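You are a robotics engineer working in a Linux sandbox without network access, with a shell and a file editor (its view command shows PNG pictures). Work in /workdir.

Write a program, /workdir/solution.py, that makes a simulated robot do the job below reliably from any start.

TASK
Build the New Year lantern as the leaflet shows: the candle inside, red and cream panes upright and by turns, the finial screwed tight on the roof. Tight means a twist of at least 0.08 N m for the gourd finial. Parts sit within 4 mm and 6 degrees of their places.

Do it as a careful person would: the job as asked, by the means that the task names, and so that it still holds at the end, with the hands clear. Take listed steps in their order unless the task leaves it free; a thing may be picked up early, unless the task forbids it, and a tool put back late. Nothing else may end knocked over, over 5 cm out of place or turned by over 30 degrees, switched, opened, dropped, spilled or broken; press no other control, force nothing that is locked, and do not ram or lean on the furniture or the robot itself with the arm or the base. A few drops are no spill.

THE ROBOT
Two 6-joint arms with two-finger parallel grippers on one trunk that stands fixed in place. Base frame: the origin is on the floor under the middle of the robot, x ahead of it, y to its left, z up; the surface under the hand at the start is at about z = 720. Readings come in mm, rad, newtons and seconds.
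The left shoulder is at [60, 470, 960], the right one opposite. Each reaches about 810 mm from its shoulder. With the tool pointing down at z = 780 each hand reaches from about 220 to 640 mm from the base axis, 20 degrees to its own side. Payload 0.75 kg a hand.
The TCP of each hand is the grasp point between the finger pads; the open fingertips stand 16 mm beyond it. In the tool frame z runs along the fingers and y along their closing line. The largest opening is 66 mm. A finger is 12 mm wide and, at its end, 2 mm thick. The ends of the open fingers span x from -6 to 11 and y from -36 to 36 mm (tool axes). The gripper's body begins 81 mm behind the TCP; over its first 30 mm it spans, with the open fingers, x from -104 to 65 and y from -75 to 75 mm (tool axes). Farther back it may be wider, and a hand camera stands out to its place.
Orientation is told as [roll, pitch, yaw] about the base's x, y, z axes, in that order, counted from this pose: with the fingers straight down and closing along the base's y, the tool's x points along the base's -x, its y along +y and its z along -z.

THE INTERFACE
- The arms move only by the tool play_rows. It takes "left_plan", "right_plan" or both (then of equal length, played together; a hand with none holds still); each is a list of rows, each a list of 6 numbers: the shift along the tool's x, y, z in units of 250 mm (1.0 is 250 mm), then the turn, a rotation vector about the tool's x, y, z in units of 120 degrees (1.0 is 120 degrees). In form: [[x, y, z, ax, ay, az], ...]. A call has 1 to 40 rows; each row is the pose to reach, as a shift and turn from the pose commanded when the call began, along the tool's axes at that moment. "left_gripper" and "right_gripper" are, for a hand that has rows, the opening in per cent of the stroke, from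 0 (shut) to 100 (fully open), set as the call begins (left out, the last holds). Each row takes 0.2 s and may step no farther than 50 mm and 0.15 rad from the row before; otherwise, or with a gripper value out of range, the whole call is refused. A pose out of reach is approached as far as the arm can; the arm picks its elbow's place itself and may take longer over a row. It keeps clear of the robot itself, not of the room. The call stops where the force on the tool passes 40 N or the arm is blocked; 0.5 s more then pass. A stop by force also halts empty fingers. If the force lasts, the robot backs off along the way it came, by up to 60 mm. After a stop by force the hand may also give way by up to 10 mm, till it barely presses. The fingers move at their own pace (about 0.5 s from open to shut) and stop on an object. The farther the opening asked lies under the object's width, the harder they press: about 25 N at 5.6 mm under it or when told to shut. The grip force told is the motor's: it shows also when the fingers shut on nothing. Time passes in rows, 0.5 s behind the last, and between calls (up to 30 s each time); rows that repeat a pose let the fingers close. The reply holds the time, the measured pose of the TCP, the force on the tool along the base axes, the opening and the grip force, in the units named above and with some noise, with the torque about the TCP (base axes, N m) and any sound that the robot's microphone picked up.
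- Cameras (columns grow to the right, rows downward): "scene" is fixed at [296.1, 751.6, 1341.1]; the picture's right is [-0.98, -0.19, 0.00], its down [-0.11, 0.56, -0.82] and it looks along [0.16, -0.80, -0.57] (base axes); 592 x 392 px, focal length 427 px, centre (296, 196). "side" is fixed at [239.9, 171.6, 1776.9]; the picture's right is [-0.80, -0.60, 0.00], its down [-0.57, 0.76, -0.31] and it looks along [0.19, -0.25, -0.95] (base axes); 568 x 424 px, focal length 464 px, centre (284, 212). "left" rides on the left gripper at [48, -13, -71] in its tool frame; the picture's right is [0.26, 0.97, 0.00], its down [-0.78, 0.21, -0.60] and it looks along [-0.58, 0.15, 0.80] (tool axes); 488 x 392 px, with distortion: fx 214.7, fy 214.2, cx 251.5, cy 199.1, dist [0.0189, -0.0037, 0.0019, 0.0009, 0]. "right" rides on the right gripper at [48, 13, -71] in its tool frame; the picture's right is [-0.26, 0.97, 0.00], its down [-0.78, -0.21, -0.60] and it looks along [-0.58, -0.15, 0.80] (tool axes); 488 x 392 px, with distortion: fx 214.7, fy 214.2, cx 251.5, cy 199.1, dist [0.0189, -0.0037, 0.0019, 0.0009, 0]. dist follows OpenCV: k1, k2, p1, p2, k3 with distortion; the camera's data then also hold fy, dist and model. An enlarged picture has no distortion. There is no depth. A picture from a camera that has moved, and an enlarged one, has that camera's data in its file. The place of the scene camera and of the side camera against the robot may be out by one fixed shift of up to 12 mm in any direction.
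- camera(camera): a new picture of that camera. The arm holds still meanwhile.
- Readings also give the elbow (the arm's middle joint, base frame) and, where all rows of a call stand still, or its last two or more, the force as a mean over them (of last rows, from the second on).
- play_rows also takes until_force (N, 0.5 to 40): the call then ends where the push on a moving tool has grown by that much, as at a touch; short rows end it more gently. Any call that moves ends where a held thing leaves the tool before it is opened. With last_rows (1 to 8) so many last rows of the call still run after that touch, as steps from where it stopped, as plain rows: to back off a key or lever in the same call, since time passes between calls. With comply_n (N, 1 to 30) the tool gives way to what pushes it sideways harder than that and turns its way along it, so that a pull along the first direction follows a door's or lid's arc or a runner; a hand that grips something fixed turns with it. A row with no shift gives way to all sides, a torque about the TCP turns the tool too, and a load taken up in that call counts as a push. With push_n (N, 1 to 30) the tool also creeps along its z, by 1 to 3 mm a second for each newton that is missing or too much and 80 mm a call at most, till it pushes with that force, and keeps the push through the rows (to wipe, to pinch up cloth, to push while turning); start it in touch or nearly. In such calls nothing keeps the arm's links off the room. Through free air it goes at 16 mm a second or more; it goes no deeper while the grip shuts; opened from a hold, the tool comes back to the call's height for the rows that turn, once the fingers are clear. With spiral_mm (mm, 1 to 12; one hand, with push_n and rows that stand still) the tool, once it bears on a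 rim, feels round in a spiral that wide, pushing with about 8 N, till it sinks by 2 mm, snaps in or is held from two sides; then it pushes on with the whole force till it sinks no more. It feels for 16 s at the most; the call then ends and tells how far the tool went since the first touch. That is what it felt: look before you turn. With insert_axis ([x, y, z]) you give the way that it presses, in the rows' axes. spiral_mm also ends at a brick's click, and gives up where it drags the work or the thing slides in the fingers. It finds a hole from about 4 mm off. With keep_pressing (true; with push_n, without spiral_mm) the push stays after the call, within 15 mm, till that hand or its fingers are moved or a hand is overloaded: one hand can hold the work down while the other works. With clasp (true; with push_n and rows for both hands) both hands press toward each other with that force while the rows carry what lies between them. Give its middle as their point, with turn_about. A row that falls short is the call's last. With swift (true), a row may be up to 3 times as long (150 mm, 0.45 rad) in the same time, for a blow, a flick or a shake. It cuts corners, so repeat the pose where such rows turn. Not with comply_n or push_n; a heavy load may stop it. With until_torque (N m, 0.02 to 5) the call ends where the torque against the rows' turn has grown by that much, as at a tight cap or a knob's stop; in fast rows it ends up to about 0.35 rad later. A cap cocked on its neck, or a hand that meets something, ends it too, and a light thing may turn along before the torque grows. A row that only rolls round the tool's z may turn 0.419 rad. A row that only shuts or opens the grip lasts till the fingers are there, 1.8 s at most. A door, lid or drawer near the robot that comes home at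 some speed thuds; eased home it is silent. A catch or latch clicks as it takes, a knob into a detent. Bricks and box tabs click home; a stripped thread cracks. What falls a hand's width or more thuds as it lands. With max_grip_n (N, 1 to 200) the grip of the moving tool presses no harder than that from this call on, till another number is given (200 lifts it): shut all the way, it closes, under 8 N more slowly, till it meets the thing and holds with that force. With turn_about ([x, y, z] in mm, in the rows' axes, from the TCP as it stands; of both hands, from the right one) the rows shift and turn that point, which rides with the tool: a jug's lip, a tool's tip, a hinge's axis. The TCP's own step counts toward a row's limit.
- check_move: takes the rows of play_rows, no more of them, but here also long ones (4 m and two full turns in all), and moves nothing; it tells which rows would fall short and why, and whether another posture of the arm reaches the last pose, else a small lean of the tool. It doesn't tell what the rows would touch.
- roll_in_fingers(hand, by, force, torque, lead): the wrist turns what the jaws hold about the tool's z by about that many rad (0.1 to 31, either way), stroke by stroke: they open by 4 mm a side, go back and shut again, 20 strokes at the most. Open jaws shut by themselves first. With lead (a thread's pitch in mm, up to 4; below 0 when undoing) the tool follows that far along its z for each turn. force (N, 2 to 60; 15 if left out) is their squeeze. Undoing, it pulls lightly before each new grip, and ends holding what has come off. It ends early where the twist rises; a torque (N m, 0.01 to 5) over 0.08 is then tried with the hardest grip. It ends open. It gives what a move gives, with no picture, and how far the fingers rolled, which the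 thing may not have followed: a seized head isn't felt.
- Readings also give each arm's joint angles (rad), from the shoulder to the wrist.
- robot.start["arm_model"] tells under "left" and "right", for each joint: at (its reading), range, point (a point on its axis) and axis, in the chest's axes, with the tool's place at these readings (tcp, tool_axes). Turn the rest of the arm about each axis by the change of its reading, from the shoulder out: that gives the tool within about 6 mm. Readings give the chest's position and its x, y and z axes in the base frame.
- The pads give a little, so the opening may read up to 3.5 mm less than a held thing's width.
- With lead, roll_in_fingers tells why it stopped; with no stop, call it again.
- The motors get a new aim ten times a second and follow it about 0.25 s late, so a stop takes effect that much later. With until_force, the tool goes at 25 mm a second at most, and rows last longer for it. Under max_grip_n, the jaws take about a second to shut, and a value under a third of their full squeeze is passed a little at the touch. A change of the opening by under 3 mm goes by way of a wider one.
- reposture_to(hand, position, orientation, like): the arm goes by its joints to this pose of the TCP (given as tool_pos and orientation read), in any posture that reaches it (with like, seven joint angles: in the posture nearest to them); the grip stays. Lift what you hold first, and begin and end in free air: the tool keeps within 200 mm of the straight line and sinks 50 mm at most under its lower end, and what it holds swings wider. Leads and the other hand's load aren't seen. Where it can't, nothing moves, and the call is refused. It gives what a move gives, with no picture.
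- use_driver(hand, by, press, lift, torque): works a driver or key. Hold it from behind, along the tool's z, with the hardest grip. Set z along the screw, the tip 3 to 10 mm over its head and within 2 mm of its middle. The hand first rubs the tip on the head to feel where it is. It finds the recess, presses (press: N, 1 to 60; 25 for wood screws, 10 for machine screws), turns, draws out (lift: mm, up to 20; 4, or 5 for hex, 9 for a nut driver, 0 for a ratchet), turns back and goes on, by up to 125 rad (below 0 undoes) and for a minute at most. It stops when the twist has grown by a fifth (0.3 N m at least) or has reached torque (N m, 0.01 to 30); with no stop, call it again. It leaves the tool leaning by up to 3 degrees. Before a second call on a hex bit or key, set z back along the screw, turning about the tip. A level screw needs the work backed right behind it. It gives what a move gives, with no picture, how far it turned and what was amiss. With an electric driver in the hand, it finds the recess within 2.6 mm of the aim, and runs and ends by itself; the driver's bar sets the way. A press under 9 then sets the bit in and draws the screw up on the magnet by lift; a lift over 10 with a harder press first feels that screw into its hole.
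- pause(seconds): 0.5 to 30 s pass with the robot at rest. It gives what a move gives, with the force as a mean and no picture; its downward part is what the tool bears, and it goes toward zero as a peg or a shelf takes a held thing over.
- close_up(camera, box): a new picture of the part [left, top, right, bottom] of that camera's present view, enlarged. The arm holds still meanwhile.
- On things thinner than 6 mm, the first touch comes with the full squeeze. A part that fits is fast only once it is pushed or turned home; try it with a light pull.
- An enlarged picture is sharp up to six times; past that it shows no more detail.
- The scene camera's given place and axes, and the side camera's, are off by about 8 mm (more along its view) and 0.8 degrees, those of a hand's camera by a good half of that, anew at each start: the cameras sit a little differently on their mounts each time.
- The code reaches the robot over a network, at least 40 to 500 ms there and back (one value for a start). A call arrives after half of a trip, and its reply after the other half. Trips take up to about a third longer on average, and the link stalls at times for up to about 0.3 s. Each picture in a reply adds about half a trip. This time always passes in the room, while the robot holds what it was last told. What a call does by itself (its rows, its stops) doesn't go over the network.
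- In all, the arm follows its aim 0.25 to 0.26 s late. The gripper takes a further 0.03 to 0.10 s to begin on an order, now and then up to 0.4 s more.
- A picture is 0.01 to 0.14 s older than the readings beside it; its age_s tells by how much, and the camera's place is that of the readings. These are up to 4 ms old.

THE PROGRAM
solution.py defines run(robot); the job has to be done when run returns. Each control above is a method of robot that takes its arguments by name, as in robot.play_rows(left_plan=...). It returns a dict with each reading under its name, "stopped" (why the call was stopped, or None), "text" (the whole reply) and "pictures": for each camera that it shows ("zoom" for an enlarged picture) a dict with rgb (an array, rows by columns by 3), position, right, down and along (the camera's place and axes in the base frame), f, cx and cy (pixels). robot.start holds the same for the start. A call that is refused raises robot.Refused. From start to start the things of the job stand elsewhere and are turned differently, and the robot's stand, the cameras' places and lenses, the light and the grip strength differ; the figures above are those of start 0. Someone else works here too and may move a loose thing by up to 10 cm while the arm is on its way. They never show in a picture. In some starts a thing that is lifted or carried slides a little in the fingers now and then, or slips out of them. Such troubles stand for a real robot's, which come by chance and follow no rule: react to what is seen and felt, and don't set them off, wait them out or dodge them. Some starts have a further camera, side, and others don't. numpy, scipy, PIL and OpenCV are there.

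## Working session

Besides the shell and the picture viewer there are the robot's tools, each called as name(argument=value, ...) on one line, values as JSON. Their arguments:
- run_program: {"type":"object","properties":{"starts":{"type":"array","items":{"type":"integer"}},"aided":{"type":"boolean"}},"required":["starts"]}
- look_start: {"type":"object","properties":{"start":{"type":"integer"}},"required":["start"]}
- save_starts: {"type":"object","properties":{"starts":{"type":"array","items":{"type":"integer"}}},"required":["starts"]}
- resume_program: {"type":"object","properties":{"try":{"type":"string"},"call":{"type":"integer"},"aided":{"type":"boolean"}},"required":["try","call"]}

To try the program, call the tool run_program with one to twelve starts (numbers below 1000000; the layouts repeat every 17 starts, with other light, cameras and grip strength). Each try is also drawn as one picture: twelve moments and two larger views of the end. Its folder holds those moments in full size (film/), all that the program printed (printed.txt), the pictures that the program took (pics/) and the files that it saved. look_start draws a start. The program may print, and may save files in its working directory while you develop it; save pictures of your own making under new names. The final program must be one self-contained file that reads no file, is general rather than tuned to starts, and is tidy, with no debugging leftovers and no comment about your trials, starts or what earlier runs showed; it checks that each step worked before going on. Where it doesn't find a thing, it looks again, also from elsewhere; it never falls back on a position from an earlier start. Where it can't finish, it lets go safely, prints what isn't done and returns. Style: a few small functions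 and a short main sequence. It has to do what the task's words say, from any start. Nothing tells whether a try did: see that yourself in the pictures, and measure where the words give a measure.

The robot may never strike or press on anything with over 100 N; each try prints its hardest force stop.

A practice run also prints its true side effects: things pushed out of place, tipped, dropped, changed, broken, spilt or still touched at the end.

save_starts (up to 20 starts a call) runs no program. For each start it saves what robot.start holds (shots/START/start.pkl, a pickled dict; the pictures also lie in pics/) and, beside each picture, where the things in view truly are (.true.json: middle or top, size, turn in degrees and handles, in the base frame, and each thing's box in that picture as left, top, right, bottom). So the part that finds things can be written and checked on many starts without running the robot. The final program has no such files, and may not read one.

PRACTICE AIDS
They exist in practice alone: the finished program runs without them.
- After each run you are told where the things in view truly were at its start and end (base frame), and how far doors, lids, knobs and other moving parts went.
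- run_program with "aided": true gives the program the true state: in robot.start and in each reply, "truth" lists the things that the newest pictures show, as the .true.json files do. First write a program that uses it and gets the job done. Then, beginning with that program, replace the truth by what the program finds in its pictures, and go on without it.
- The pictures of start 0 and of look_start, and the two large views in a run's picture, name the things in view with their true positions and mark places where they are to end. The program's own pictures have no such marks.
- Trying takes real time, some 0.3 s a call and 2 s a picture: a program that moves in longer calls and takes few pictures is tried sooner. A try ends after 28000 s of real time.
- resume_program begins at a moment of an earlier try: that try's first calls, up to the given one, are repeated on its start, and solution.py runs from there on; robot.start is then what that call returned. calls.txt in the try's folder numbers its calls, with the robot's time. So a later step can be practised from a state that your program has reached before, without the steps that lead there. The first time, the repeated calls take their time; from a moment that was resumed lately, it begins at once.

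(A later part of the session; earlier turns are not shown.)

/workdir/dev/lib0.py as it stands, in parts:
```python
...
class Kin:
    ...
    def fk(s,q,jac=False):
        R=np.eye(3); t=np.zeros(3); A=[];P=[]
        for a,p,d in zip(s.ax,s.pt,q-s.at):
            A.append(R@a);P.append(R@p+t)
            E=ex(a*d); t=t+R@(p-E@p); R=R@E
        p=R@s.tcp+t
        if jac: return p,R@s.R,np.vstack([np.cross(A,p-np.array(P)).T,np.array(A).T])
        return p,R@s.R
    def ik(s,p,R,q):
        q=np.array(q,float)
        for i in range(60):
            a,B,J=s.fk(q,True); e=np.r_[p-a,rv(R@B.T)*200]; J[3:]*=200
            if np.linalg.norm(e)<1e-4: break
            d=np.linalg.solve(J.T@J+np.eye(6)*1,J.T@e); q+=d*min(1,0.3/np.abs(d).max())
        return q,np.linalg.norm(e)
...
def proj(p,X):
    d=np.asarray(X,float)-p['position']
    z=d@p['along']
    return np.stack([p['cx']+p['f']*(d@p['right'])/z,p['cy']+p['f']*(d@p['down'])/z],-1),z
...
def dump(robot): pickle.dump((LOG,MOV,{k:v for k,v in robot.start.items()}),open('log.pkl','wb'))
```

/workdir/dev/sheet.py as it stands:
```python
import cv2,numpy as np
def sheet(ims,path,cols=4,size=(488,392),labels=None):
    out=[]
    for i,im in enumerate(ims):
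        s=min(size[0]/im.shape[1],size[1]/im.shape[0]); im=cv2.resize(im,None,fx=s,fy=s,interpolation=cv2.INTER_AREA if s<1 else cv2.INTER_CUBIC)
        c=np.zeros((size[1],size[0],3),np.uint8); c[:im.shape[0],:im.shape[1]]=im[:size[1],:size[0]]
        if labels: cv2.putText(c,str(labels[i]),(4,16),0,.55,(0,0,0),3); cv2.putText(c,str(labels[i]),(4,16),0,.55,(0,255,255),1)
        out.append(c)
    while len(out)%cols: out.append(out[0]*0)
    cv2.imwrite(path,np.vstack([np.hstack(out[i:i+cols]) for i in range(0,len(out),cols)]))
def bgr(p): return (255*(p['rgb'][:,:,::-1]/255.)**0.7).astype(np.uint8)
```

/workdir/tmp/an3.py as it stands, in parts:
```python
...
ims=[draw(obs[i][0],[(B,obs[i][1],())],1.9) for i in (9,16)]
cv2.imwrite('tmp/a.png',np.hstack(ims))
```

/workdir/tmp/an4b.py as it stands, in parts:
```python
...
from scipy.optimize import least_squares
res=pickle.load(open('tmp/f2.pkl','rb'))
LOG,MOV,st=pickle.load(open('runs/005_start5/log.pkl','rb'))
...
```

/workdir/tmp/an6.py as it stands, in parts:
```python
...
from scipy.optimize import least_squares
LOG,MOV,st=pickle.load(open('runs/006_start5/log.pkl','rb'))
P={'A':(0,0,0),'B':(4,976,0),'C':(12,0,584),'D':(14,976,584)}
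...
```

```bash
cd /workdir; mkdir -p src; cat > src/a_geometry.py <<'E'
"""Builds the New Year lantern: candle, posts, red panes, cream panes, crown, roof, finial.

Every part has a wire model that is fitted to enlarged pictures. One Kalman filter holds the
places of the parts together with the errors of the arms and cameras, so each picture both
finds a part and calibrates the hand that looks at it. Lengths are in mm, angles in rad.
"""
from functools import lru_cache

import cv2
import numpy as np
from scipy.spatial import ConvexHull
from scipy.spatial.transform import Rotation

TABLE = 720.0
DEG = np.pi / 180
SIXTH = np.pi / 3
X, Y, Z = np.eye(3)


class Trouble(Exception):
    """A step did not work."""


# ---------------------------------------------------------------- poses

def spin(vector):
    return cv2.Rodrigues(np.asarray(vector, float))[0]


def rotvec(R):
    return Rotation.from_matrix(R).as_rotvec()


def pose(place=(0, 0, 0), R=np.eye(3)):
    T = np.eye(4)
    T[:3, :3], T[:3, 3] = R, place
    return T


def turned(angle, axis=Z):
    return pose(R=spin(angle * axis))


def inv(T):
    return pose(-T[:3, :3].T @ T[:3, 3], T[:3, :3].T)


def apply(T, points):
    return np.asarray(points, float) @ T[:3, :3].T + T[:3, 3]


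def nudge(step):
    return pose(step[:3], spin(step[3:]))


def between(A, B):
    """The shift and turn that lead from pose A to pose B, in A's axes."""
    D = inv(A) @ B
    return np.r_[D[:3, 3], rotvec(D[:3, :3])]


def adjoint(T):
    R = T[:3, :3]
    return np.block([[R, np.cross(T[:3, 3], R.T).T], [np.zeros((3, 3)), R]])


def unit(v):
    return v / (np.linalg.norm(v, axis=-1, keepdims=True) + 1e-12)


def length(v):
    return float(np.linalg.norm(v))


def heading(v):
    return float(np.arctan2(v[1], v[0]))


def wrap(angle, period=2 * np.pi):
    return (angle + period / 2) % period - period / 2


def lean(T):
    return float(np.arccos(np.clip(T[2, 2], -1, 1)))


# ---------------------------------------------------------------- wire models

def circle(radius, z, n=32, at=(0, 0)):
    a = np.arange(n) * 2 * np.pi / n
    radius *= 1 + 0.65 * (1 - np.cos(np.pi / n)) * (n > 6)
    return np.c_[at[0] + radius * np.cos(a), at[1] + radius * np.sin(a), np.full(n, float(z))]


def lathe(profile, n=32, at=(0, 0)):
    return np.vstack([circle(r, z, n, at) for r, z in profile])


def block(xs, ys, zs):
    return np.array([[x, y, z] for x in xs for y in ys for z in zs], float)


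class Shape:
    """Convex solids, which hide what lies behind them, and sample points on their edges.

    A row holds a point, its edge's direction, the normals of the two faces that meet there,
    whether it shows as a crease, the sign of the step in brightness across it, and a weight.
    """

    def __init__(self, step=2.5):
        self.step, self.solids, self.rows = step, [], np.zeros((0, 15))

    def line(self, a, b, n1, n2, crease=True, sign=0, weight=1.0):
        a, b = np.asarray(a, float), np.asarray(b, float)
        n = max(1, round(length(b - a) / self.step))
        rest = np.r_[unit(b - a), n1, n2, crease, sign, weight * length(b - a) / n / self.step]
        points = a + (np.arange(n)[:, None] + 0.5) / n * (b - a)
        self.rows = np.vstack([self.rows, np.c_[points, np.tile(rest, (n, 1))]])

    def solid(self, points, keep=lambda a, b: True, **style):
        hull = ConvexHull(points)
        middle = points.mean(0)
        radius = np.linalg.norm(points - middle, axis=1).max()
        self.solids.append((np.unique(hull.equations.round(5), axis=0), middle, radius))
        for i, (corners, neighbours) in enumerate(zip(hull.simplices, hull.neighbors)):
            for k, j in enumerate(neighbours):
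                n1, n2 = hull.equations[i, :3], hull.equations[j, :3]
                a, b = points[np.delete(corners, k)]
                if j > i and n1 @ n2 < 0.9999 and keep and keep(a, b):
                    self.line(a, b, n1, n2, n1 @ n2 < 0.8, **style)

    def mark(self, points, normal=Z, **style):
        """A closed line drawn on a face, anticlockwise; sign 1 is brighter within."""
        for a, b in zip(points, np.roll(points, -1, 0)):
            self.line(a, b, normal, normal, **style)

    def hides(self, points, eye, grow=0.0):
        hidden, rays = np.zeros(len(points), bool), eye - points
        for planes, middle, radius in self.solids:
            near = np.linalg.norm(np.cross(middle - points, unit(rays)), axis=1) < radius + 2 * grow + 1
            near = np.flatnonzero(near & ~hidden)
            rate = rays[near] @ planes[:, :3].T + 1e-12
            t = -(points[near] @ planes[:, :3].T + planes[:, 3] - grow) / rate
            enter, leave = np.where(rate < 0, t, 0).max(1), np.where(rate >= 0, t, 1).min(1)
            hidden[near] = np.maximum(enter, 0) < np.minimum(leave, 1)
        return hidden

    def gap(self, points):
        """About how far the nearest of the points lies from the solids."""
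        return min((points @ planes[:, :3].T + planes[:, 3]).max(1).min() for planes, _, _ in self.solids)


def above(z):
    return lambda a, b: max(a[2], b[2]) > z


def upright(a, b):
    return abs(a[2] - b[2]) > 0.01
E
cat > src/c_vision.py <<'E'


# ---------------------------------------------------------------- fitting models to pictures

class View:
    """An undistorted picture with the pose that its camera reports."""

    def __init__(self, picture, camera):
        self.camera, self.f = camera, picture['f']
        self.centre = np.array([picture['cx'], picture['cy']]) - 0.5
        axes = np.c_[picture['right'], picture['down'], picture['along']]
        self.told = pose(picture['position'], Rotation.from_matrix(axes).as_matrix())
        self.image = cv2.GaussianBlur(picture['rgb'].astype(np.float32), (0, 0), 0.8)
        self.size = np.array(self.image.shape[1::-1])
        self.maps = {}

    def pixel(self, points):
        return self.centre + self.f * points[..., :2] / np.maximum(points[..., 2:], 1)

    def shows(self, points, margin=3):
        uv = self.pixel(points)
        return (points[..., 2] > 15) & (uv > margin).all(-1) & (uv < self.size - 1 - margin).all(-1)

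    def sample(self, uv):
        uv = uv.astype(np.float32)
        return cv2.remap(self.image, uv[..., 0], uv[..., 1], cv2.INTER_LINEAR, borderMode=cv2.BORDER_REPLICATE)

    def edge_maps(self, cell):
        """How clearly an edge faces each of 16 ways (and of 8, sign aside), at 1/cell size."""
        if cell not in self.maps:
            small = np.log(cv2.resize(self.image, None, fx=1 / cell, fy=1 / cell, interpolation=cv2.INTER_AREA) + 14)
            gx, gy = cv2.Sobel(small, -1, 1, 0) / 8, cv2.Sobel(small, -1, 0, 1) / 8
            total, maps = (gx * gx + gy * gy).mean(2) + 0.03 ** 2, []
            for a in np.arange(16) * np.pi / 8:
                g = gx * np.float32(np.cos(a)) + gy * np.float32(np.sin(a))
                maps.append(cv2.GaussianBlur(((g * g).mean(2) / total) ** 2 * (g.mean(2) > 0), (0, 0), 0.8))
            maps = np.array(maps)
            self.maps[cell] = np.concatenate([maps, maps[:8] + maps[8:]])
        return self.maps[cell]


class Outline:
    """The edge points of a shape that a view shows, with the shape at pose T in the camera's axes."""

    def __init__(self, view, shape, T, blockers=(), every=1):
        rows, eye = shape.rows[::every], inv(T)[:3, 3]
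        sight = unit(eye - rows[:, :3])
        f1, f2 = (sight * rows[:, 6:9]).sum(1), (sight * rows[:, 9:12]).sum(1)
        rim = f1 * f2 < 0
        ok = (rim | (rows[:, 12] > 0) & (np.minimum(f1, f2) > 0.05)) & view.shows(apply(T, rows[:, :3]))
        ok[ok] = ~shape.hides(rows[ok, :3], eye, -0.2)
        for other, T_other, grow in blockers:
            ok[ok] = ~other.hides(apply(inv(T_other) @ T, rows[ok, :3]), inv(T_other)[:3, 3], grow)
        rows, rim = rows[ok], rim[ok]
        self.local, self.points = rows[:, :3], apply(T, rows[:, :3])
        self.uv = view.pixel(self.points)
        along = view.pixel(self.points + 0.1 * rows[:, 3:6] @ T[:3, :3].T) - self.uv
        outward = view.pixel(self.points + 0.05 * (rows[:, 6:9] + rows[:, 9:12]) @ T[:3, :3].T) - self.uv
        self.normal = unit(np.c_[along[:, 1], -along[:, 0]])
        self.normal[rim & ((outward * self.normal).sum(1) < 0)] *= -1
        self.sign = rows[:, 13] * (rim | (rows[:, 6:9] == rows[:, 9:12]).all(1))
        self.weight = rows[:, 14] * np.linalg.norm(along, axis=1) * self.points[:, 2] / (0.1 * view.f)
        self.amount = float(self.weight.sum() * shape.step * every)


def edges_near(view, line, reach):
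    """For each outline point, the offsets of the picture's edges along its normal, and their clearness."""
    steps = np.arange(-reach - 2, reach + 2.01, 0.5)
    across = line.uv[:, None] + steps[None, :, None] * line.normal[:, None]
    tangent = line.normal[:, None, ::-1] * [-1, 1]
    colour = sum(view.sample(across + k * tangent) for k in (-1.2, 0, 1.2)) / 3
    slope = (colour[:, 4:] - colour[:, :-4]) / 2
    contrast = (slope / ((colour[:, 4:] + colour[:, :-4]) / 2 + 14))[:, 1:-1]
    size = np.sqrt((slope * slope).mean(2))
    a, b, c = size[:, :-2], size[:, 1:-1], size[:, 2:]
    peak = (b > a) & (b >= c)
    energy = (contrast * contrast).mean(2) * np.where(line.sign[:, None] * contrast.mean(2) < 0, 0.02, 1)
    clear = peak * energy / (energy + 0.035 ** 2) * np.sqrt(b / (size.max(1, keepdims=True) + 1e-6))
    return steps[3:-3] + 0.25 * (a - c) / np.where(peak, a - 2 * b + c, -1), clear


def fit(view, shape, T, prior, spread, blockers=(), reaches=(8, 5, 3, 2, 2)):
    """Draws the outline onto the picture's edges, from pose T, held to prior by the covariance spread.

    Gives the pose, the share of the outline that lies on edges, and the information gained.
    """
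    hold = np.linalg.inv(spread)
    for reach in reaches:
        line = Outline(view, shape, T, blockers)
        if line.amount < 20:
            return T, 0.0, np.zeros((6, 6))
        offset, clear = edges_near(view, line, reach)
        pull = np.c_[line.normal * view.f, -(line.normal * (line.uv - view.centre)).sum(1)]
        pull = pull / line.points[:, 2:] @ T[:3, :3]
        J = np.c_[pull, np.cross(line.local, pull)]
        gone, step = between(prior, T), np.zeros(6)
        for width in reach * np.array([0.7, 0.5, 0.4, 0.33, 0.33]):
            vote = clear * np.exp(-0.5 * ((offset - (J @ step)[:, None]) / width) ** 2)
            total = vote.sum(1)
            trust = line.weight * total / (total + 0.15) / (2 + 2 * width ** 2)
            info = (J.T * trust) @ J
            step = np.linalg.solve(info + hold, (J.T * trust) @ ((vote * offset).sum(1) / (total + 1e-9)) - hold @ gone)
        T = T @ nudge(step)
    hit = (clear * np.exp(-0.5 * ((offset - (J @ step)[:, None]) / 1.2) ** 2)).max(1)
    return T, float(hit @ line.weight / line.weight.sum()), info


def slide(view, shape, T, span, blockers=(), cell=2, every=1):
    """Slides the outline up to span pixels over the picture; gives the best pose and its score."""
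    line = Outline(view, shape, T, blockers, every)
    if line.amount < 20:
        return T, 0.0
    k, maps = int(span / cell) + 1, view.edge_maps(cell)
    way = np.round(np.arctan2(line.normal[:, 1], line.normal[:, 0]) * 8 / np.pi).astype(int)
    way = np.where(line.sign == 0, 16 + way % 8, (way + 8 * (line.sign < 0)) % 16)
    score = np.zeros((2 * k + 1, 2 * k + 1), np.float32)
    for (i, j), w, weight in zip(np.round((line.uv + 0.5) / cell - 0.5).astype(int) - k, way, line.weight):
        part = maps[w, max(j, 0):j + 2 * k + 1, max(i, 0):i + 2 * k + 1]
        score[max(-j, 0):max(-j, 0) + part.shape[0], max(-i, 0):max(-i, 0) + part.shape[1]] += np.float32(weight) * part
    j, i = np.unravel_index(score.argmax(), score.shape)
    middle = np.average(line.points, 0, line.weight)
    moved = middle + np.r_[i - k, j - k, 0] * cell * middle[2] / view.f
    return pose(R=spin(np.cross(unit(middle), unit(moved)))) @ T, float(score.max() / line.weight.sum())
E
cat > dev/core.py <<'E'
import pickle,time,sys
exec(open('/workdir/src/a_geometry.py').read()); exec(open('/workdir/src/c_vision.py').read())
from scipy.spatial import cKDTree
from sheet import *
np.set_printoptions(precision=2,suppress=True,linewidth=200)
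def draw(pic,view,items,scale=1,rad=9):
    im=cv2.resize(bgr(pic),None,fx=scale,fy=scale,interpolation=cv2.INTER_CUBIC)
    for n,(shape,T,bl) in enumerate(items):
        for p in (Outline(view,shape,T,bl).uv+.5)*scale-.5:
            cv2.circle(im,(int(p[0]*16),int(p[1]*16)),rad,[(0,255,0),(255,255,0),(255,0,255),(255,80,0)][n%4],-1,cv2.LINE_AA,4)
    return im
def cov(a,b): return np.diag(np.r_[np.ones(3)*a,np.ones(3)*b*DEG]**2)
def bundle(make,g,free,obs,sched=((6,4),(5,4),(4,3),(4,3),(3,3),(3,2),(2,2),(2,2),(2,2),(2,2)),hold=0.3):
    """obs: dicts view,T,prior,spread,bl,(kw)"""
    g=dict(g); key=lambda r:np.c_[r[:,:3],np.abs(r[:,3:6])*5,(r[:,6:9]+r[:,9:12])*3]
    for reaches in sched:
        A=np.eye(len(free))*hold; b=np.zeros(len(free)); sc=[]; cache={}
        for o in obs:
            kw=o.get('kw',{}); ck=str(kw)
            if ck not in cache:
                S=make(**g,**kw); tree0=cKDTree(S.rows[:,:3]); D=[]
                for k in free:
                    r2=make(**dict(g,**{k:g[k]+0.01}),**kw).rows
                    d=(r2[cKDTree(key(r2)).query(key(S.rows))[1],:3]-S.rows[:,:3])/0.01
                    d-=S.rows[:,3:6]*(d*S.rows[:,3:6]).sum(1,keepdims=True); d[np.abs(d).max(1)>4]=0; D.append(d)
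                cache[ck]=S,tree0,np.array(D)
            S,tree0,D=cache[ck]; v=o['view']; bl=o.get('bl',())
            T,s,_=fit(v,S,o['T'],o['prior'],o['spread'],bl,reaches); o['T']=T; o['score']=s; sc.append(s)
            line=Outline(v,S,T,bl)
            if line.amount<20: continue
            off,clear=edges_near(v,line,reaches[-1]); w=reaches[-1]*.45
            pull=np.c_[line.normal*v.f,-(line.normal*(line.uv-v.centre)).sum(1)]/line.points[:,2:]@T[:3,:3]
            J=np.c_[pull,np.cross(line.local,pull)]
            vote=clear*np.exp(-.5*(off/w)**2); tot=vote.sum(1); q=line.weight*tot/(tot+.15)/3; res=(vote*off).sum(1)/(tot+1e-9)
            K=(D[:,tree0.query(line.local)[1]]*pull).sum(2).T
            W=np.linalg.inv(o['spread']); Hi=np.linalg.inv((J.T*q)@J+W); JK=(J.T*q)@K
            A+=(K.T*q)@K-JK.T@Hi@JK; b+=(K.T*q)@res-JK.T@Hi@((J.T*q)@res-W@between(o['prior'],T))
        for k,d in zip(free,np.linalg.solve(A,b)): g[k]+=float(np.clip(d*1.2,-2,2))
    print('score',np.round(sc,2),{k:round(float(g[k]),2) for k in g})
    return g
E
cat > tmp/cal5.py <<'E'
import sys; sys.path.insert(0,'dev')
from lib0 import Kin,ori
from core import *
from scipy.optimize import least_squares
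res=pickle.load(open('tmp/f2.pkl','rb'))
LOG,MOV,st=pickle.load(open('runs/006_start5/log.pkl','rb'))
out={}
for side in ['left','right']:
    K=Kin(st,side); Mn=pose([48,-12.8 if side=='left' else 12.8,-70.9],spin(np.radians([-31.15,-23.99,72.42] if side=='left' else [-25.66,-33.37,100.8])))
    def qof(Tv,q): T=Tv@inv(Mn); return K.ik(T[:3,3],T[:3,:3],q)[0]
    D=[(qof(Tv,m['q']),Tc) for c,m,Tv,Tc in res if c==side]
    sg=np.r_[[.03]*6,[5]*3,[.01]*3,[.01]*6,[1,1,1,.004,.004,.01]]; Tb=pose([334,12,720])
    def model(x,q):
        p,R,J=K.fk(q,True); c=p-R[:,2]*130
        tau=np.array([(J[:3,i]+np.cross(J[3:,i],c-p))[2] for i in range(6)])/np.array([400,400,300,70,70,70])
        return Tb@nudge(x[18:24])@inv(Tb)@pose(*K.fk(q+x[:6]-x[12:18]*tau))
    def f(x):
        x=x*sg; return np.r_[np.concatenate([between(model(x,q)@Mn@nudge(x[6:12])@pose([0,0,90]),Tc@pose([0,0,90]))/[.3,.3,.3,.002,.002,.002] for q,Tc in D]),x/sg]
    x=least_squares(f,np.zeros(24)).x*sg; print(side,x[6:9],np.degrees(x[9:12]))
    for i,l in enumerate(LOG):
        if l['cam']==side:
            tool=model(x,qof(View(l['pic'],side).told,MOV[l['mov']]['q'])); out[i]=(tool@Mn@nudge(x[6:12]),Mn@nudge(x[6:12]))
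for i,l in enumerate(LOG):
    if i not in out: out[i]=(View(l['pic'],'s').told,None)
pickle.dump(out,open('tmp/cams6.pkl','wb'))
def rect(i,c,w,z0,z1,s=8):
    v=View(LOG[i]['pic'],''); T=out[i][0]; d=unit((np.r_[c,0]-T[:3,3])*[1,1,0]); r=np.cross(d,Z)
    a,z=np.meshgrid(np.arange(-w,w,1/s),np.arange(z1,z0,-1/s)); P=np.r_[c,0]+a[...,None]*r+z[...,None]*Z
    im=(255*(v.sample(v.pixel(apply(inv(T),P)))[:,:,::-1]/255)**.7).astype(np.uint8).copy()
    for zz in range(int(z0)//5*5+5,int(z1),5): y=int((z1-zz)*s); cv2.line(im,(0,y),(12,y),(255,0,0)); cv2.putText(im,str(zz),(14,y+4),0,.4,(255,0,0))
    for aa in range(-int(w)//5*5+5,int(w),5): x=int((aa+w)*s); cv2.line(im,(x,0),(x,10),(255,0,0))
    return im
def back(i,u,v,z):
    vw=View(LOG[i]['pic'],''); T=out[i][0]; d=T[:3,:3]@np.r_[(np.array([u,v])-vw.centre)/vw.f,1]; return T[:3,3]+d*(z-T[2,3])/d[2]
fin=back(30,57*488/330,165*488/330,720); print('finial',fin,back(28,123*488/330,175*488/330,725),back(27,131*488/330,162*488/330,725))
fin=back(28,123*488/330,175*488/330,725)
ims=[rect(21,[450,335],15,822,878,10),rect(22,[450,295],15,730,786,10),rect(30,[520,220],28,722,802,7),rect(30,fin[:2],22,715,771,10),rect(41,[623,-354],22,760,816,10)]
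cv2.imwrite('tmp/a.png',np.hstack([im[:560] for im in ims]))
E
python3 tmp/cal5.py
```

```text
left [-3.87  1.46 -1.86] [-0.06 -0.33 -0.2 ]
right [-0.71  1.87 -5.19] [ 0.15 -0.04  0.19]
finial [764.76 284.84 720.  ] [767.65 286.81 725.  ] [767.05 288.06 725.  ]
```

View /workdir/tmp/a.png

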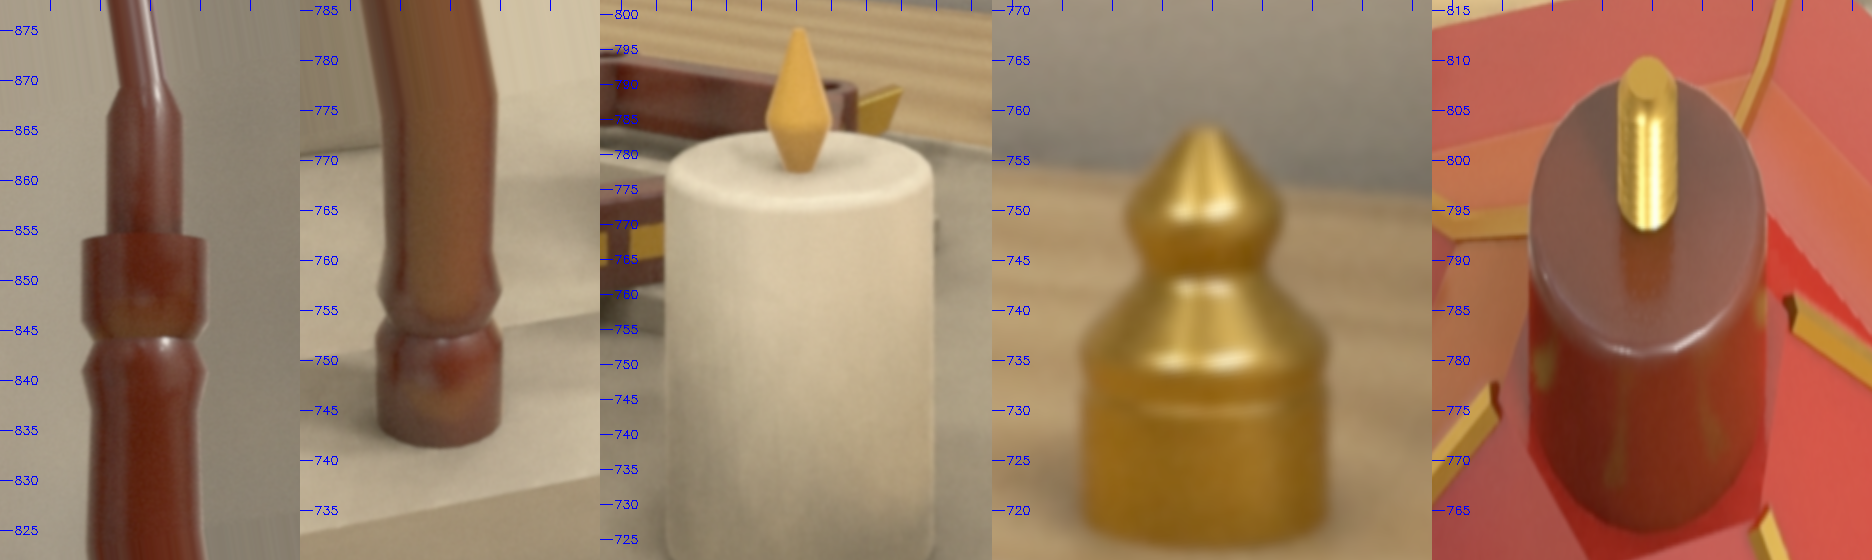

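```bash
cd /workdir && ls -la . src dev tmp runs
```

```text
.:
total 48
drwxr-xr-x  9 agent agent 4096 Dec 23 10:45 .
drwxr-xr-x 22 root  root  4096 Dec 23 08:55 ..
drwxr-xr-x  2 agent agent 4096 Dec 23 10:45 dev
drwxr-xr-x  2 agent agent 4096 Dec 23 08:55 pics
drwxr-xr-x  8 agent agent 4096 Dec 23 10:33 runs
drwxr-xr-x 19 agent agent 4096 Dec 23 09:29 shots
-rw-r--r--  1 agent agent 6217 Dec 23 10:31 solution.py
drwxr-xr-x  2 agent agent 4096 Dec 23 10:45 src
drwxr-xr-x  3 agent agent 4096 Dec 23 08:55 start0
drwxr-xr-x  2 agent agent 4096 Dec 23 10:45 tmp

dev:
total 36
drwxr-xr-x 2 agent agent 4096 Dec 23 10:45 .
drwxr-xr-x 9 agent agent 4096 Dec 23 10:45 ..
-rw-r--r-- 1 agent agent 1451 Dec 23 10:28 bundle.py
-rw-r--r-- 1 agent agent 2535 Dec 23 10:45 core.py
-rw-r--r-- 1 agent agent 3907 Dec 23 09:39 lib0.py
-rw-r--r-- 1 agent agent  876 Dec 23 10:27 parts.py
-rw-r--r-- 1 agent agent  731 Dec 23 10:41 sheet.py
-rw-r--r-- 1 agent agent 7630 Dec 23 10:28 vis.py

runs:
total 32
drwxr-xr-x 8 agent agent 4096 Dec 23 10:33 .
drwxr-xr-x 9 agent agent 4096 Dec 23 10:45 ..
drwxr-xr-x 4 agent agent 4096 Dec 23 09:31 002_start0
drwxr-xr-x 4 agent agent 4096 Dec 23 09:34 003_start14
drwxr-xr-x 4 agent agent 4096 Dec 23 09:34 003_start2
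drwxr-xr-x 4 agent agent 4096 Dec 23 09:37 004_start2
drwxr-xr-x 4 agent agent 4096 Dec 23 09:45 005_start5
drwxr-xr-x 4 agent agent 4096 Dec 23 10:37 006_start5

src:
total 24
drwxr-xr-x 2 agent agent 4096 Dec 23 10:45 .
drwxr-xr-x 9 agent agent 4096 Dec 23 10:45 ..
-rw-r--r-- 1 agent agent 5108 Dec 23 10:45 a_geometry.py
-rw-r--r-- 1 agent agent 6817 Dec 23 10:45 c_vision.py

tmp:
total 36348
drwxr-xr-x 2 agent agent     4096 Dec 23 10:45 .
drwxr-xr-x 9 agent agent     4096 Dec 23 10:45 ..
-rw-r--r-- 1 agent agent   869210 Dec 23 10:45 a.png
-rw-r--r-- 1 agent agent      807 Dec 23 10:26 an1.py
-rw-r--r-- 1 agent agent      752 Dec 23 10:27 an2.py
-rw-r--r-- 1 agent agent     1021 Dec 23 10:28 an3.py
-rw-r--r-- 1 agent agent     1506 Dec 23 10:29 an4.py
-rw-r--r-- 1 agent agent     1705 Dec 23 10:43 an4b.py
-rw-r--r-- 1 agent agent      649 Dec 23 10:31 an5.py
-rw-r--r-- 1 agent agent     2304 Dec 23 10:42 an6.py
-rw-r--r-- 1 agent agent      955 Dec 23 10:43 an7.py
-rw-r--r-- 1 agent agent      904 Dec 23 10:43 an8.py
-rw-r--r-- 1 agent agent  2734883 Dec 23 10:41 b.png
-rw-r--r-- 1 agent agent     2595 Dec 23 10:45 cal5.py
-rw-r--r-- 1 agent agent    14096 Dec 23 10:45 cams6.pkl
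-rw-r--r-- 1 agent agent 16152166 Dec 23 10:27 f1.pkl
-rw-r--r-- 1 agent agent   111025 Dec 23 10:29 f2.pkl
-rw-r--r-- 1 agent agent      388 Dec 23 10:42 fing.pkl
-rw-r--r-- 1 agent agent  3802983 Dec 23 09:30 m_left.png
-rw-r--r-- 1 agent agent  3861443 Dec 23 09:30 m_right.png
-rw-r--r-- 1 agent agent  4912615 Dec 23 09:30 m_scene.png
-rw-r--r-- 1 agent agent  4683165 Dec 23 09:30 m_side.png
-rw-r--r-- 1 agent agent     1076 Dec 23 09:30 mont.py
```

```bash
cd /workdir && cat src/a_geometry.py src/c_vision.py
```

```text
"""Builds the New Year lantern: candle, posts, red panes, cream panes, crown, roof, finial.

Every part has a wire model that is fitted to enlarged pictures. One Kalman filter holds the
places of the parts together with the errors of the arms and cameras, so each picture both
finds a part and calibrates the hand that looks at it. Lengths are in mm, angles in rad.
"""
from functools import lru_cache

import cv2
import numpy as np
from scipy.spatial import ConvexHull
from scipy.spatial.transform import Rotation

TABLE = 720.0
DEG = np.pi / 180
SIXTH = np.pi / 3
X, Y, Z = np.eye(3)


class Trouble(Exception):
    """A step did not work."""


# ---------------------------------------------------------------- poses

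def spin(vector):
    return cv2.Rodrigues(np.asarray(vector, float))[0]


def rotvec(R):
    return Rotation.from_matrix(R).as_rotvec()


def pose(place=(0, 0, 0), R=np.eye(3)):
    T = np.eye(4)
    T[:3, :3], T[:3, 3] = R, place
    return T


def turned(angle, axis=Z):
    return pose(R=spin(angle * axis))


def inv(T):
    return pose(-T[:3, :3].T @ T[:3, 3], T[:3, :3].T)


def apply(T, points):
    return np.asarray(points, float) @ T[:3, :3].T + T[:3, 3]


def nudge(step):
    return pose(step[:3], spin(step[3:]))


def between(A, B):
    """The shift and turn that lead from pose A to pose B, in A's axes."""
    D = inv(A) @ B
    return np.r_[D[:3, 3], rotvec(D[:3, :3])]


def adjoint(T):
    R = T[:3, :3]
    return np.block([[R, np.cross(T[:3, 3], R.T).T], [np.zeros((3, 3)), R]])


def unit(v):
    return v / (np.linalg.norm(v, axis=-1, keepdims=True) + 1e-12)


def length(v):
    return float(np.linalg.norm(v))


def heading(v):
    return float(np.arctan2(v[1], v[0]))


def wrap(angle, period=2 * np.pi):
    return (angle + period / 2) % period - period / 2


def lean(T):
    return float(np.arccos(np.clip(T[2, 2], -1, 1)))


# ---------------------------------------------------------------- wire models

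def circle(radius, z, n=32, at=(0, 0)):
    a = np.arange(n) * 2 * np.pi / n
    radius *= 1 + 0.65 * (1 - np.cos(np.pi / n)) * (n > 6)
    return np.c_[at[0] + radius * np.cos(a), at[1] + radius * np.sin(a), np.full(n, float(z))]


def lathe(profile, n=32, at=(0, 0)):
    return np.vstack([circle(r, z, n, at) for r, z in profile])


def block(xs, ys, zs):
    return np.array([[x, y, z] for x in xs for y in ys for z in zs], float)


class Shape:
    """Convex solids, which hide what lies behind them, and sample points on their edges.

    A row holds a point, its edge's direction, the normals of the two faces that meet there,
    whether it shows as a crease, the sign of the step in brightness across it, and a weight.
    """

    def __init__(self, step=2.5):
        self.step, self.solids, self.rows = step, [], np.zeros((0, 15))

    def line(self, a, b, n1, n2, crease=True, sign=0, weight=1.0):
        a, b = np.asarray(a, float), np.asarray(b, float)
        n = max(1, round(length(b - a) / self.step))
        rest = np.r_[unit(b - a), n1, n2, crease, sign, weight * length(b - a) / n / self.step]
        points = a + (np.arange(n)[:, None] + 0.5) / n * (b - a)
        self.rows = np.vstack([self.rows, np.c_[points, np.tile(rest, (n, 1))]])

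    def solid(self, points, keep=lambda a, b: True, **style):
        hull = ConvexHull(points)
        middle = points.mean(0)
        radius = np.linalg.norm(points - middle, axis=1).max()
        self.solids.append((np.unique(hull.equations.round(5), axis=0), middle, radius))
        for i, (corners, neighbours) in enumerate(zip(hull.simplices, hull.neighbors)):
            for k, j in enumerate(neighbours):
                n1, n2 = hull.equations[i, :3], hull.equations[j, :3]
                a, b = points[np.delete(corners, k)]
                if j > i and n1 @ n2 < 0.9999 and keep and keep(a, b):
                    self.line(a, b, n1, n2, n1 @ n2 < 0.8, **style)

    def mark(self, points, normal=Z, **style):
        """A closed line drawn on a face, anticlockwise; sign 1 is brighter within."""
        for a, b in zip(points, np.roll(points, -1, 0)):
            self.line(a, b, normal, normal, **style)

    def hides(self, points, eye, grow=0.0):
        hidden, rays = np.zeros(len(points), bool), eye - points
        for planes, middle, radius in self.solids:
            near = np.linalg.norm(np.cross(middle - points, unit(rays)), axis=1) < radius + 2 * grow + 1
            near = np.flatnonzero(near & ~hidden)
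            rate = rays[near] @ planes[:, :3].T + 1e-12
            t = -(points[near] @ planes[:, :3].T + planes[:, 3] - grow) / rate
            enter, leave = np.where(rate < 0, t, 0).max(1), np.where(rate >= 0, t, 1).min(1)
            hidden[near] = np.maximum(enter, 0) < np.minimum(leave, 1)
        return hidden

    def gap(self, points):
        """About how far the nearest of the points lies from the solids."""
        return min((points @ planes[:, :3].T + planes[:, 3]).max(1).min() for planes, _, _ in self.solids)


def above(z):
    return lambda a, b: max(a[2], b[2]) > z


def upright(a, b):
    return abs(a[2] - b[2]) > 0.01


# ---------------------------------------------------------------- fitting models to pictures

class View:
    """An undistorted picture with the pose that its camera reports."""

    def __init__(self, picture, camera):
        self.camera, self.f = camera, picture['f']
        self.centre = np.array([picture['cx'], picture['cy']]) - 0.5
        axes = np.c_[picture['right'], picture['down'], picture['along']]
        self.told = pose(picture['position'], Rotation.from_matrix(axes).as_matrix())
        self.image = cv2.GaussianBlur(picture['rgb'].astype(np.float32), (0, 0), 0.8)
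        self.size = np.array(self.image.shape[1::-1])
        self.maps = {}

    def pixel(self, points):
        return self.centre + self.f * points[..., :2] / np.maximum(points[..., 2:], 1)

    def shows(self, points, margin=3):
        uv = self.pixel(points)
        return (points[..., 2] > 15) & (uv > margin).all(-1) & (uv < self.size - 1 - margin).all(-1)

    def sample(self, uv):
        uv = uv.astype(np.float32)
        return cv2.remap(self.image, uv[..., 0], uv[..., 1], cv2.INTER_LINEAR, borderMode=cv2.BORDER_REPLICATE)

    def edge_maps(self, cell):
        """How clearly an edge faces each of 16 ways (and of 8, sign aside), at 1/cell size."""
        if cell not in self.maps:
            small = np.log(cv2.resize(self.image, None, fx=1 / cell, fy=1 / cell, interpolation=cv2.INTER_AREA) + 14)
            gx, gy = cv2.Sobel(small, -1, 1, 0) / 8, cv2.Sobel(small, -1, 0, 1) / 8
            total, maps = (gx * gx + gy * gy).mean(2) + 0.03 ** 2, []
            for a in np.arange(16) * np.pi / 8:
                g = gx * np.float32(np.cos(a)) + gy * np.float32(np.sin(a))
                maps.append(cv2.GaussianBlur(((g * g).mean(2) / total) ** 2 * (g.mean(2) > 0), (0, 0), 0.8))
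            maps = np.array(maps)
            self.maps[cell] = np.concatenate([maps, maps[:8] + maps[8:]])
        return self.maps[cell]


class Outline:
    """The edge points of a shape that a view shows, with the shape at pose T in the camera's axes."""

    def __init__(self, view, shape, T, blockers=(), every=1):
        rows, eye = shape.rows[::every], inv(T)[:3, 3]
        sight = unit(eye - rows[:, :3])
        f1, f2 = (sight * rows[:, 6:9]).sum(1), (sight * rows[:, 9:12]).sum(1)
        rim = f1 * f2 < 0
        ok = (rim | (rows[:, 12] > 0) & (np.minimum(f1, f2) > 0.05)) & view.shows(apply(T, rows[:, :3]))
        ok[ok] = ~shape.hides(rows[ok, :3], eye, -0.2)
        for other, T_other, grow in blockers:
            ok[ok] = ~other.hides(apply(inv(T_other) @ T, rows[ok, :3]), inv(T_other)[:3, 3], grow)
        rows, rim = rows[ok], rim[ok]
        self.local, self.points = rows[:, :3], apply(T, rows[:, :3])
        self.uv = view.pixel(self.points)
        along = view.pixel(self.points + 0.1 * rows[:, 3:6] @ T[:3, :3].T) - self.uv
        outward = view.pixel(self.points + 0.05 * (rows[:, 6:9] + rows[:, 9:12]) @ T[:3, :3].T) - self.uv
        self.normal = unit(np.c_[along[:, 1], -along[:, 0]])
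        self.normal[rim & ((outward * self.normal).sum(1) < 0)] *= -1
        self.sign = rows[:, 13] * (rim | (rows[:, 6:9] == rows[:, 9:12]).all(1))
        self.weight = rows[:, 14] * np.linalg.norm(along, axis=1) * self.points[:, 2] / (0.1 * view.f)
        self.amount = float(self.weight.sum() * shape.step * every)


def edges_near(view, line, reach):
    """For each outline point, the offsets of the picture's edges along its normal, and their clearness."""
    steps = np.arange(-reach - 2, reach + 2.01, 0.5)
    across = line.uv[:, None] + steps[None, :, None] * line.normal[:, None]
    tangent = line.normal[:, None, ::-1] * [-1, 1]
    colour = sum(view.sample(across + k * tangent) for k in (-1.2, 0, 1.2)) / 3
    slope = (colour[:, 4:] - colour[:, :-4]) / 2
    contrast = (slope / ((colour[:, 4:] + colour[:, :-4]) / 2 + 14))[:, 1:-1]
    size = np.sqrt((slope * slope).mean(2))
    a, b, c = size[:, :-2], size[:, 1:-1], size[:, 2:]
    peak = (b > a) & (b >= c)
    energy = (contrast * contrast).mean(2) * np.where(line.sign[:, None] * contrast.mean(2) < 0, 0.02, 1)
    clear = peak * energy / (energy + 0.035 ** 2) * np.sqrt(b / (size.max(1, keepdims=True) + 1e-6))
    return steps[3:-3] + 0.25 * (a - c) / np.where(peak, a - 2 * b + c, -1), clear


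def fit(view, shape, T, prior, spread, blockers=(), reaches=(8, 5, 3, 2, 2)):
    """Draws the outline onto the picture's edges, from pose T, held to prior by the covariance spread.

    Gives the pose, the share of the outline that lies on edges, and the information gained.
    """
    hold = np.linalg.inv(spread)
    for reach in reaches:
        line = Outline(view, shape, T, blockers)
        if line.amount < 20:
            return T, 0.0, np.zeros((6, 6))
        offset, clear = edges_near(view, line, reach)
        pull = np.c_[line.normal * view.f, -(line.normal * (line.uv - view.centre)).sum(1)]
        pull = pull / line.points[:, 2:] @ T[:3, :3]
        J = np.c_[pull, np.cross(line.local, pull)]
        gone, step = between(prior, T), np.zeros(6)
        for width in reach * np.array([0.7, 0.5, 0.4, 0.33, 0.33]):
            vote = clear * np.exp(-0.5 * ((offset - (J @ step)[:, None]) / width) ** 2)
            total = vote.sum(1)
            trust = line.weight * total / (total + 0.15) / (2 + 2 * width ** 2)
            info = (J.T * trust) @ J
            step = np.linalg.solve(info + hold, (J.T * trust) @ ((vote * offset).sum(1) / (total + 1e-9)) - hold @ gone)
        T = T @ nudge(step)
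    hit = (clear * np.exp(-0.5 * ((offset - (J @ step)[:, None]) / 1.2) ** 2)).max(1)
    return T, float(hit @ line.weight / line.weight.sum()), info


def slide(view, shape, T, span, blockers=(), cell=2, every=1):
    """Slides the outline up to span pixels over the picture; gives the best pose and its score."""
    line = Outline(view, shape, T, blockers, every)
    if line.amount < 20:
        return T, 0.0
    k, maps = int(span / cell) + 1, view.edge_maps(cell)
    way = np.round(np.arctan2(line.normal[:, 1], line.normal[:, 0]) * 8 / np.pi).astype(int)
    way = np.where(line.sign == 0, 16 + way % 8, (way + 8 * (line.sign < 0)) % 16)
    score = np.zeros((2 * k + 1, 2 * k + 1), np.float32)
    for (i, j), w, weight in zip(np.round((line.uv + 0.5) / cell - 0.5).astype(int) - k, way, line.weight):
        part = maps[w, max(j, 0):j + 2 * k + 1, max(i, 0):i + 2 * k + 1]
        score[max(-j, 0):max(-j, 0) + part.shape[0], max(-i, 0):max(-i, 0) + part.shape[1]] += np.float32(weight) * part
    j, i = np.unravel_index(score.argmax(), score.shape)
    middle = np.average(line.points, 0, line.weight)
    moved = middle + np.r_[i - k, j - k, 0] * cell * middle[2] / view.f
    return pose(R=spin(np.cross(unit(middle), unit(moved)))) @ T, float(score.max() / line.weight.sum())
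```

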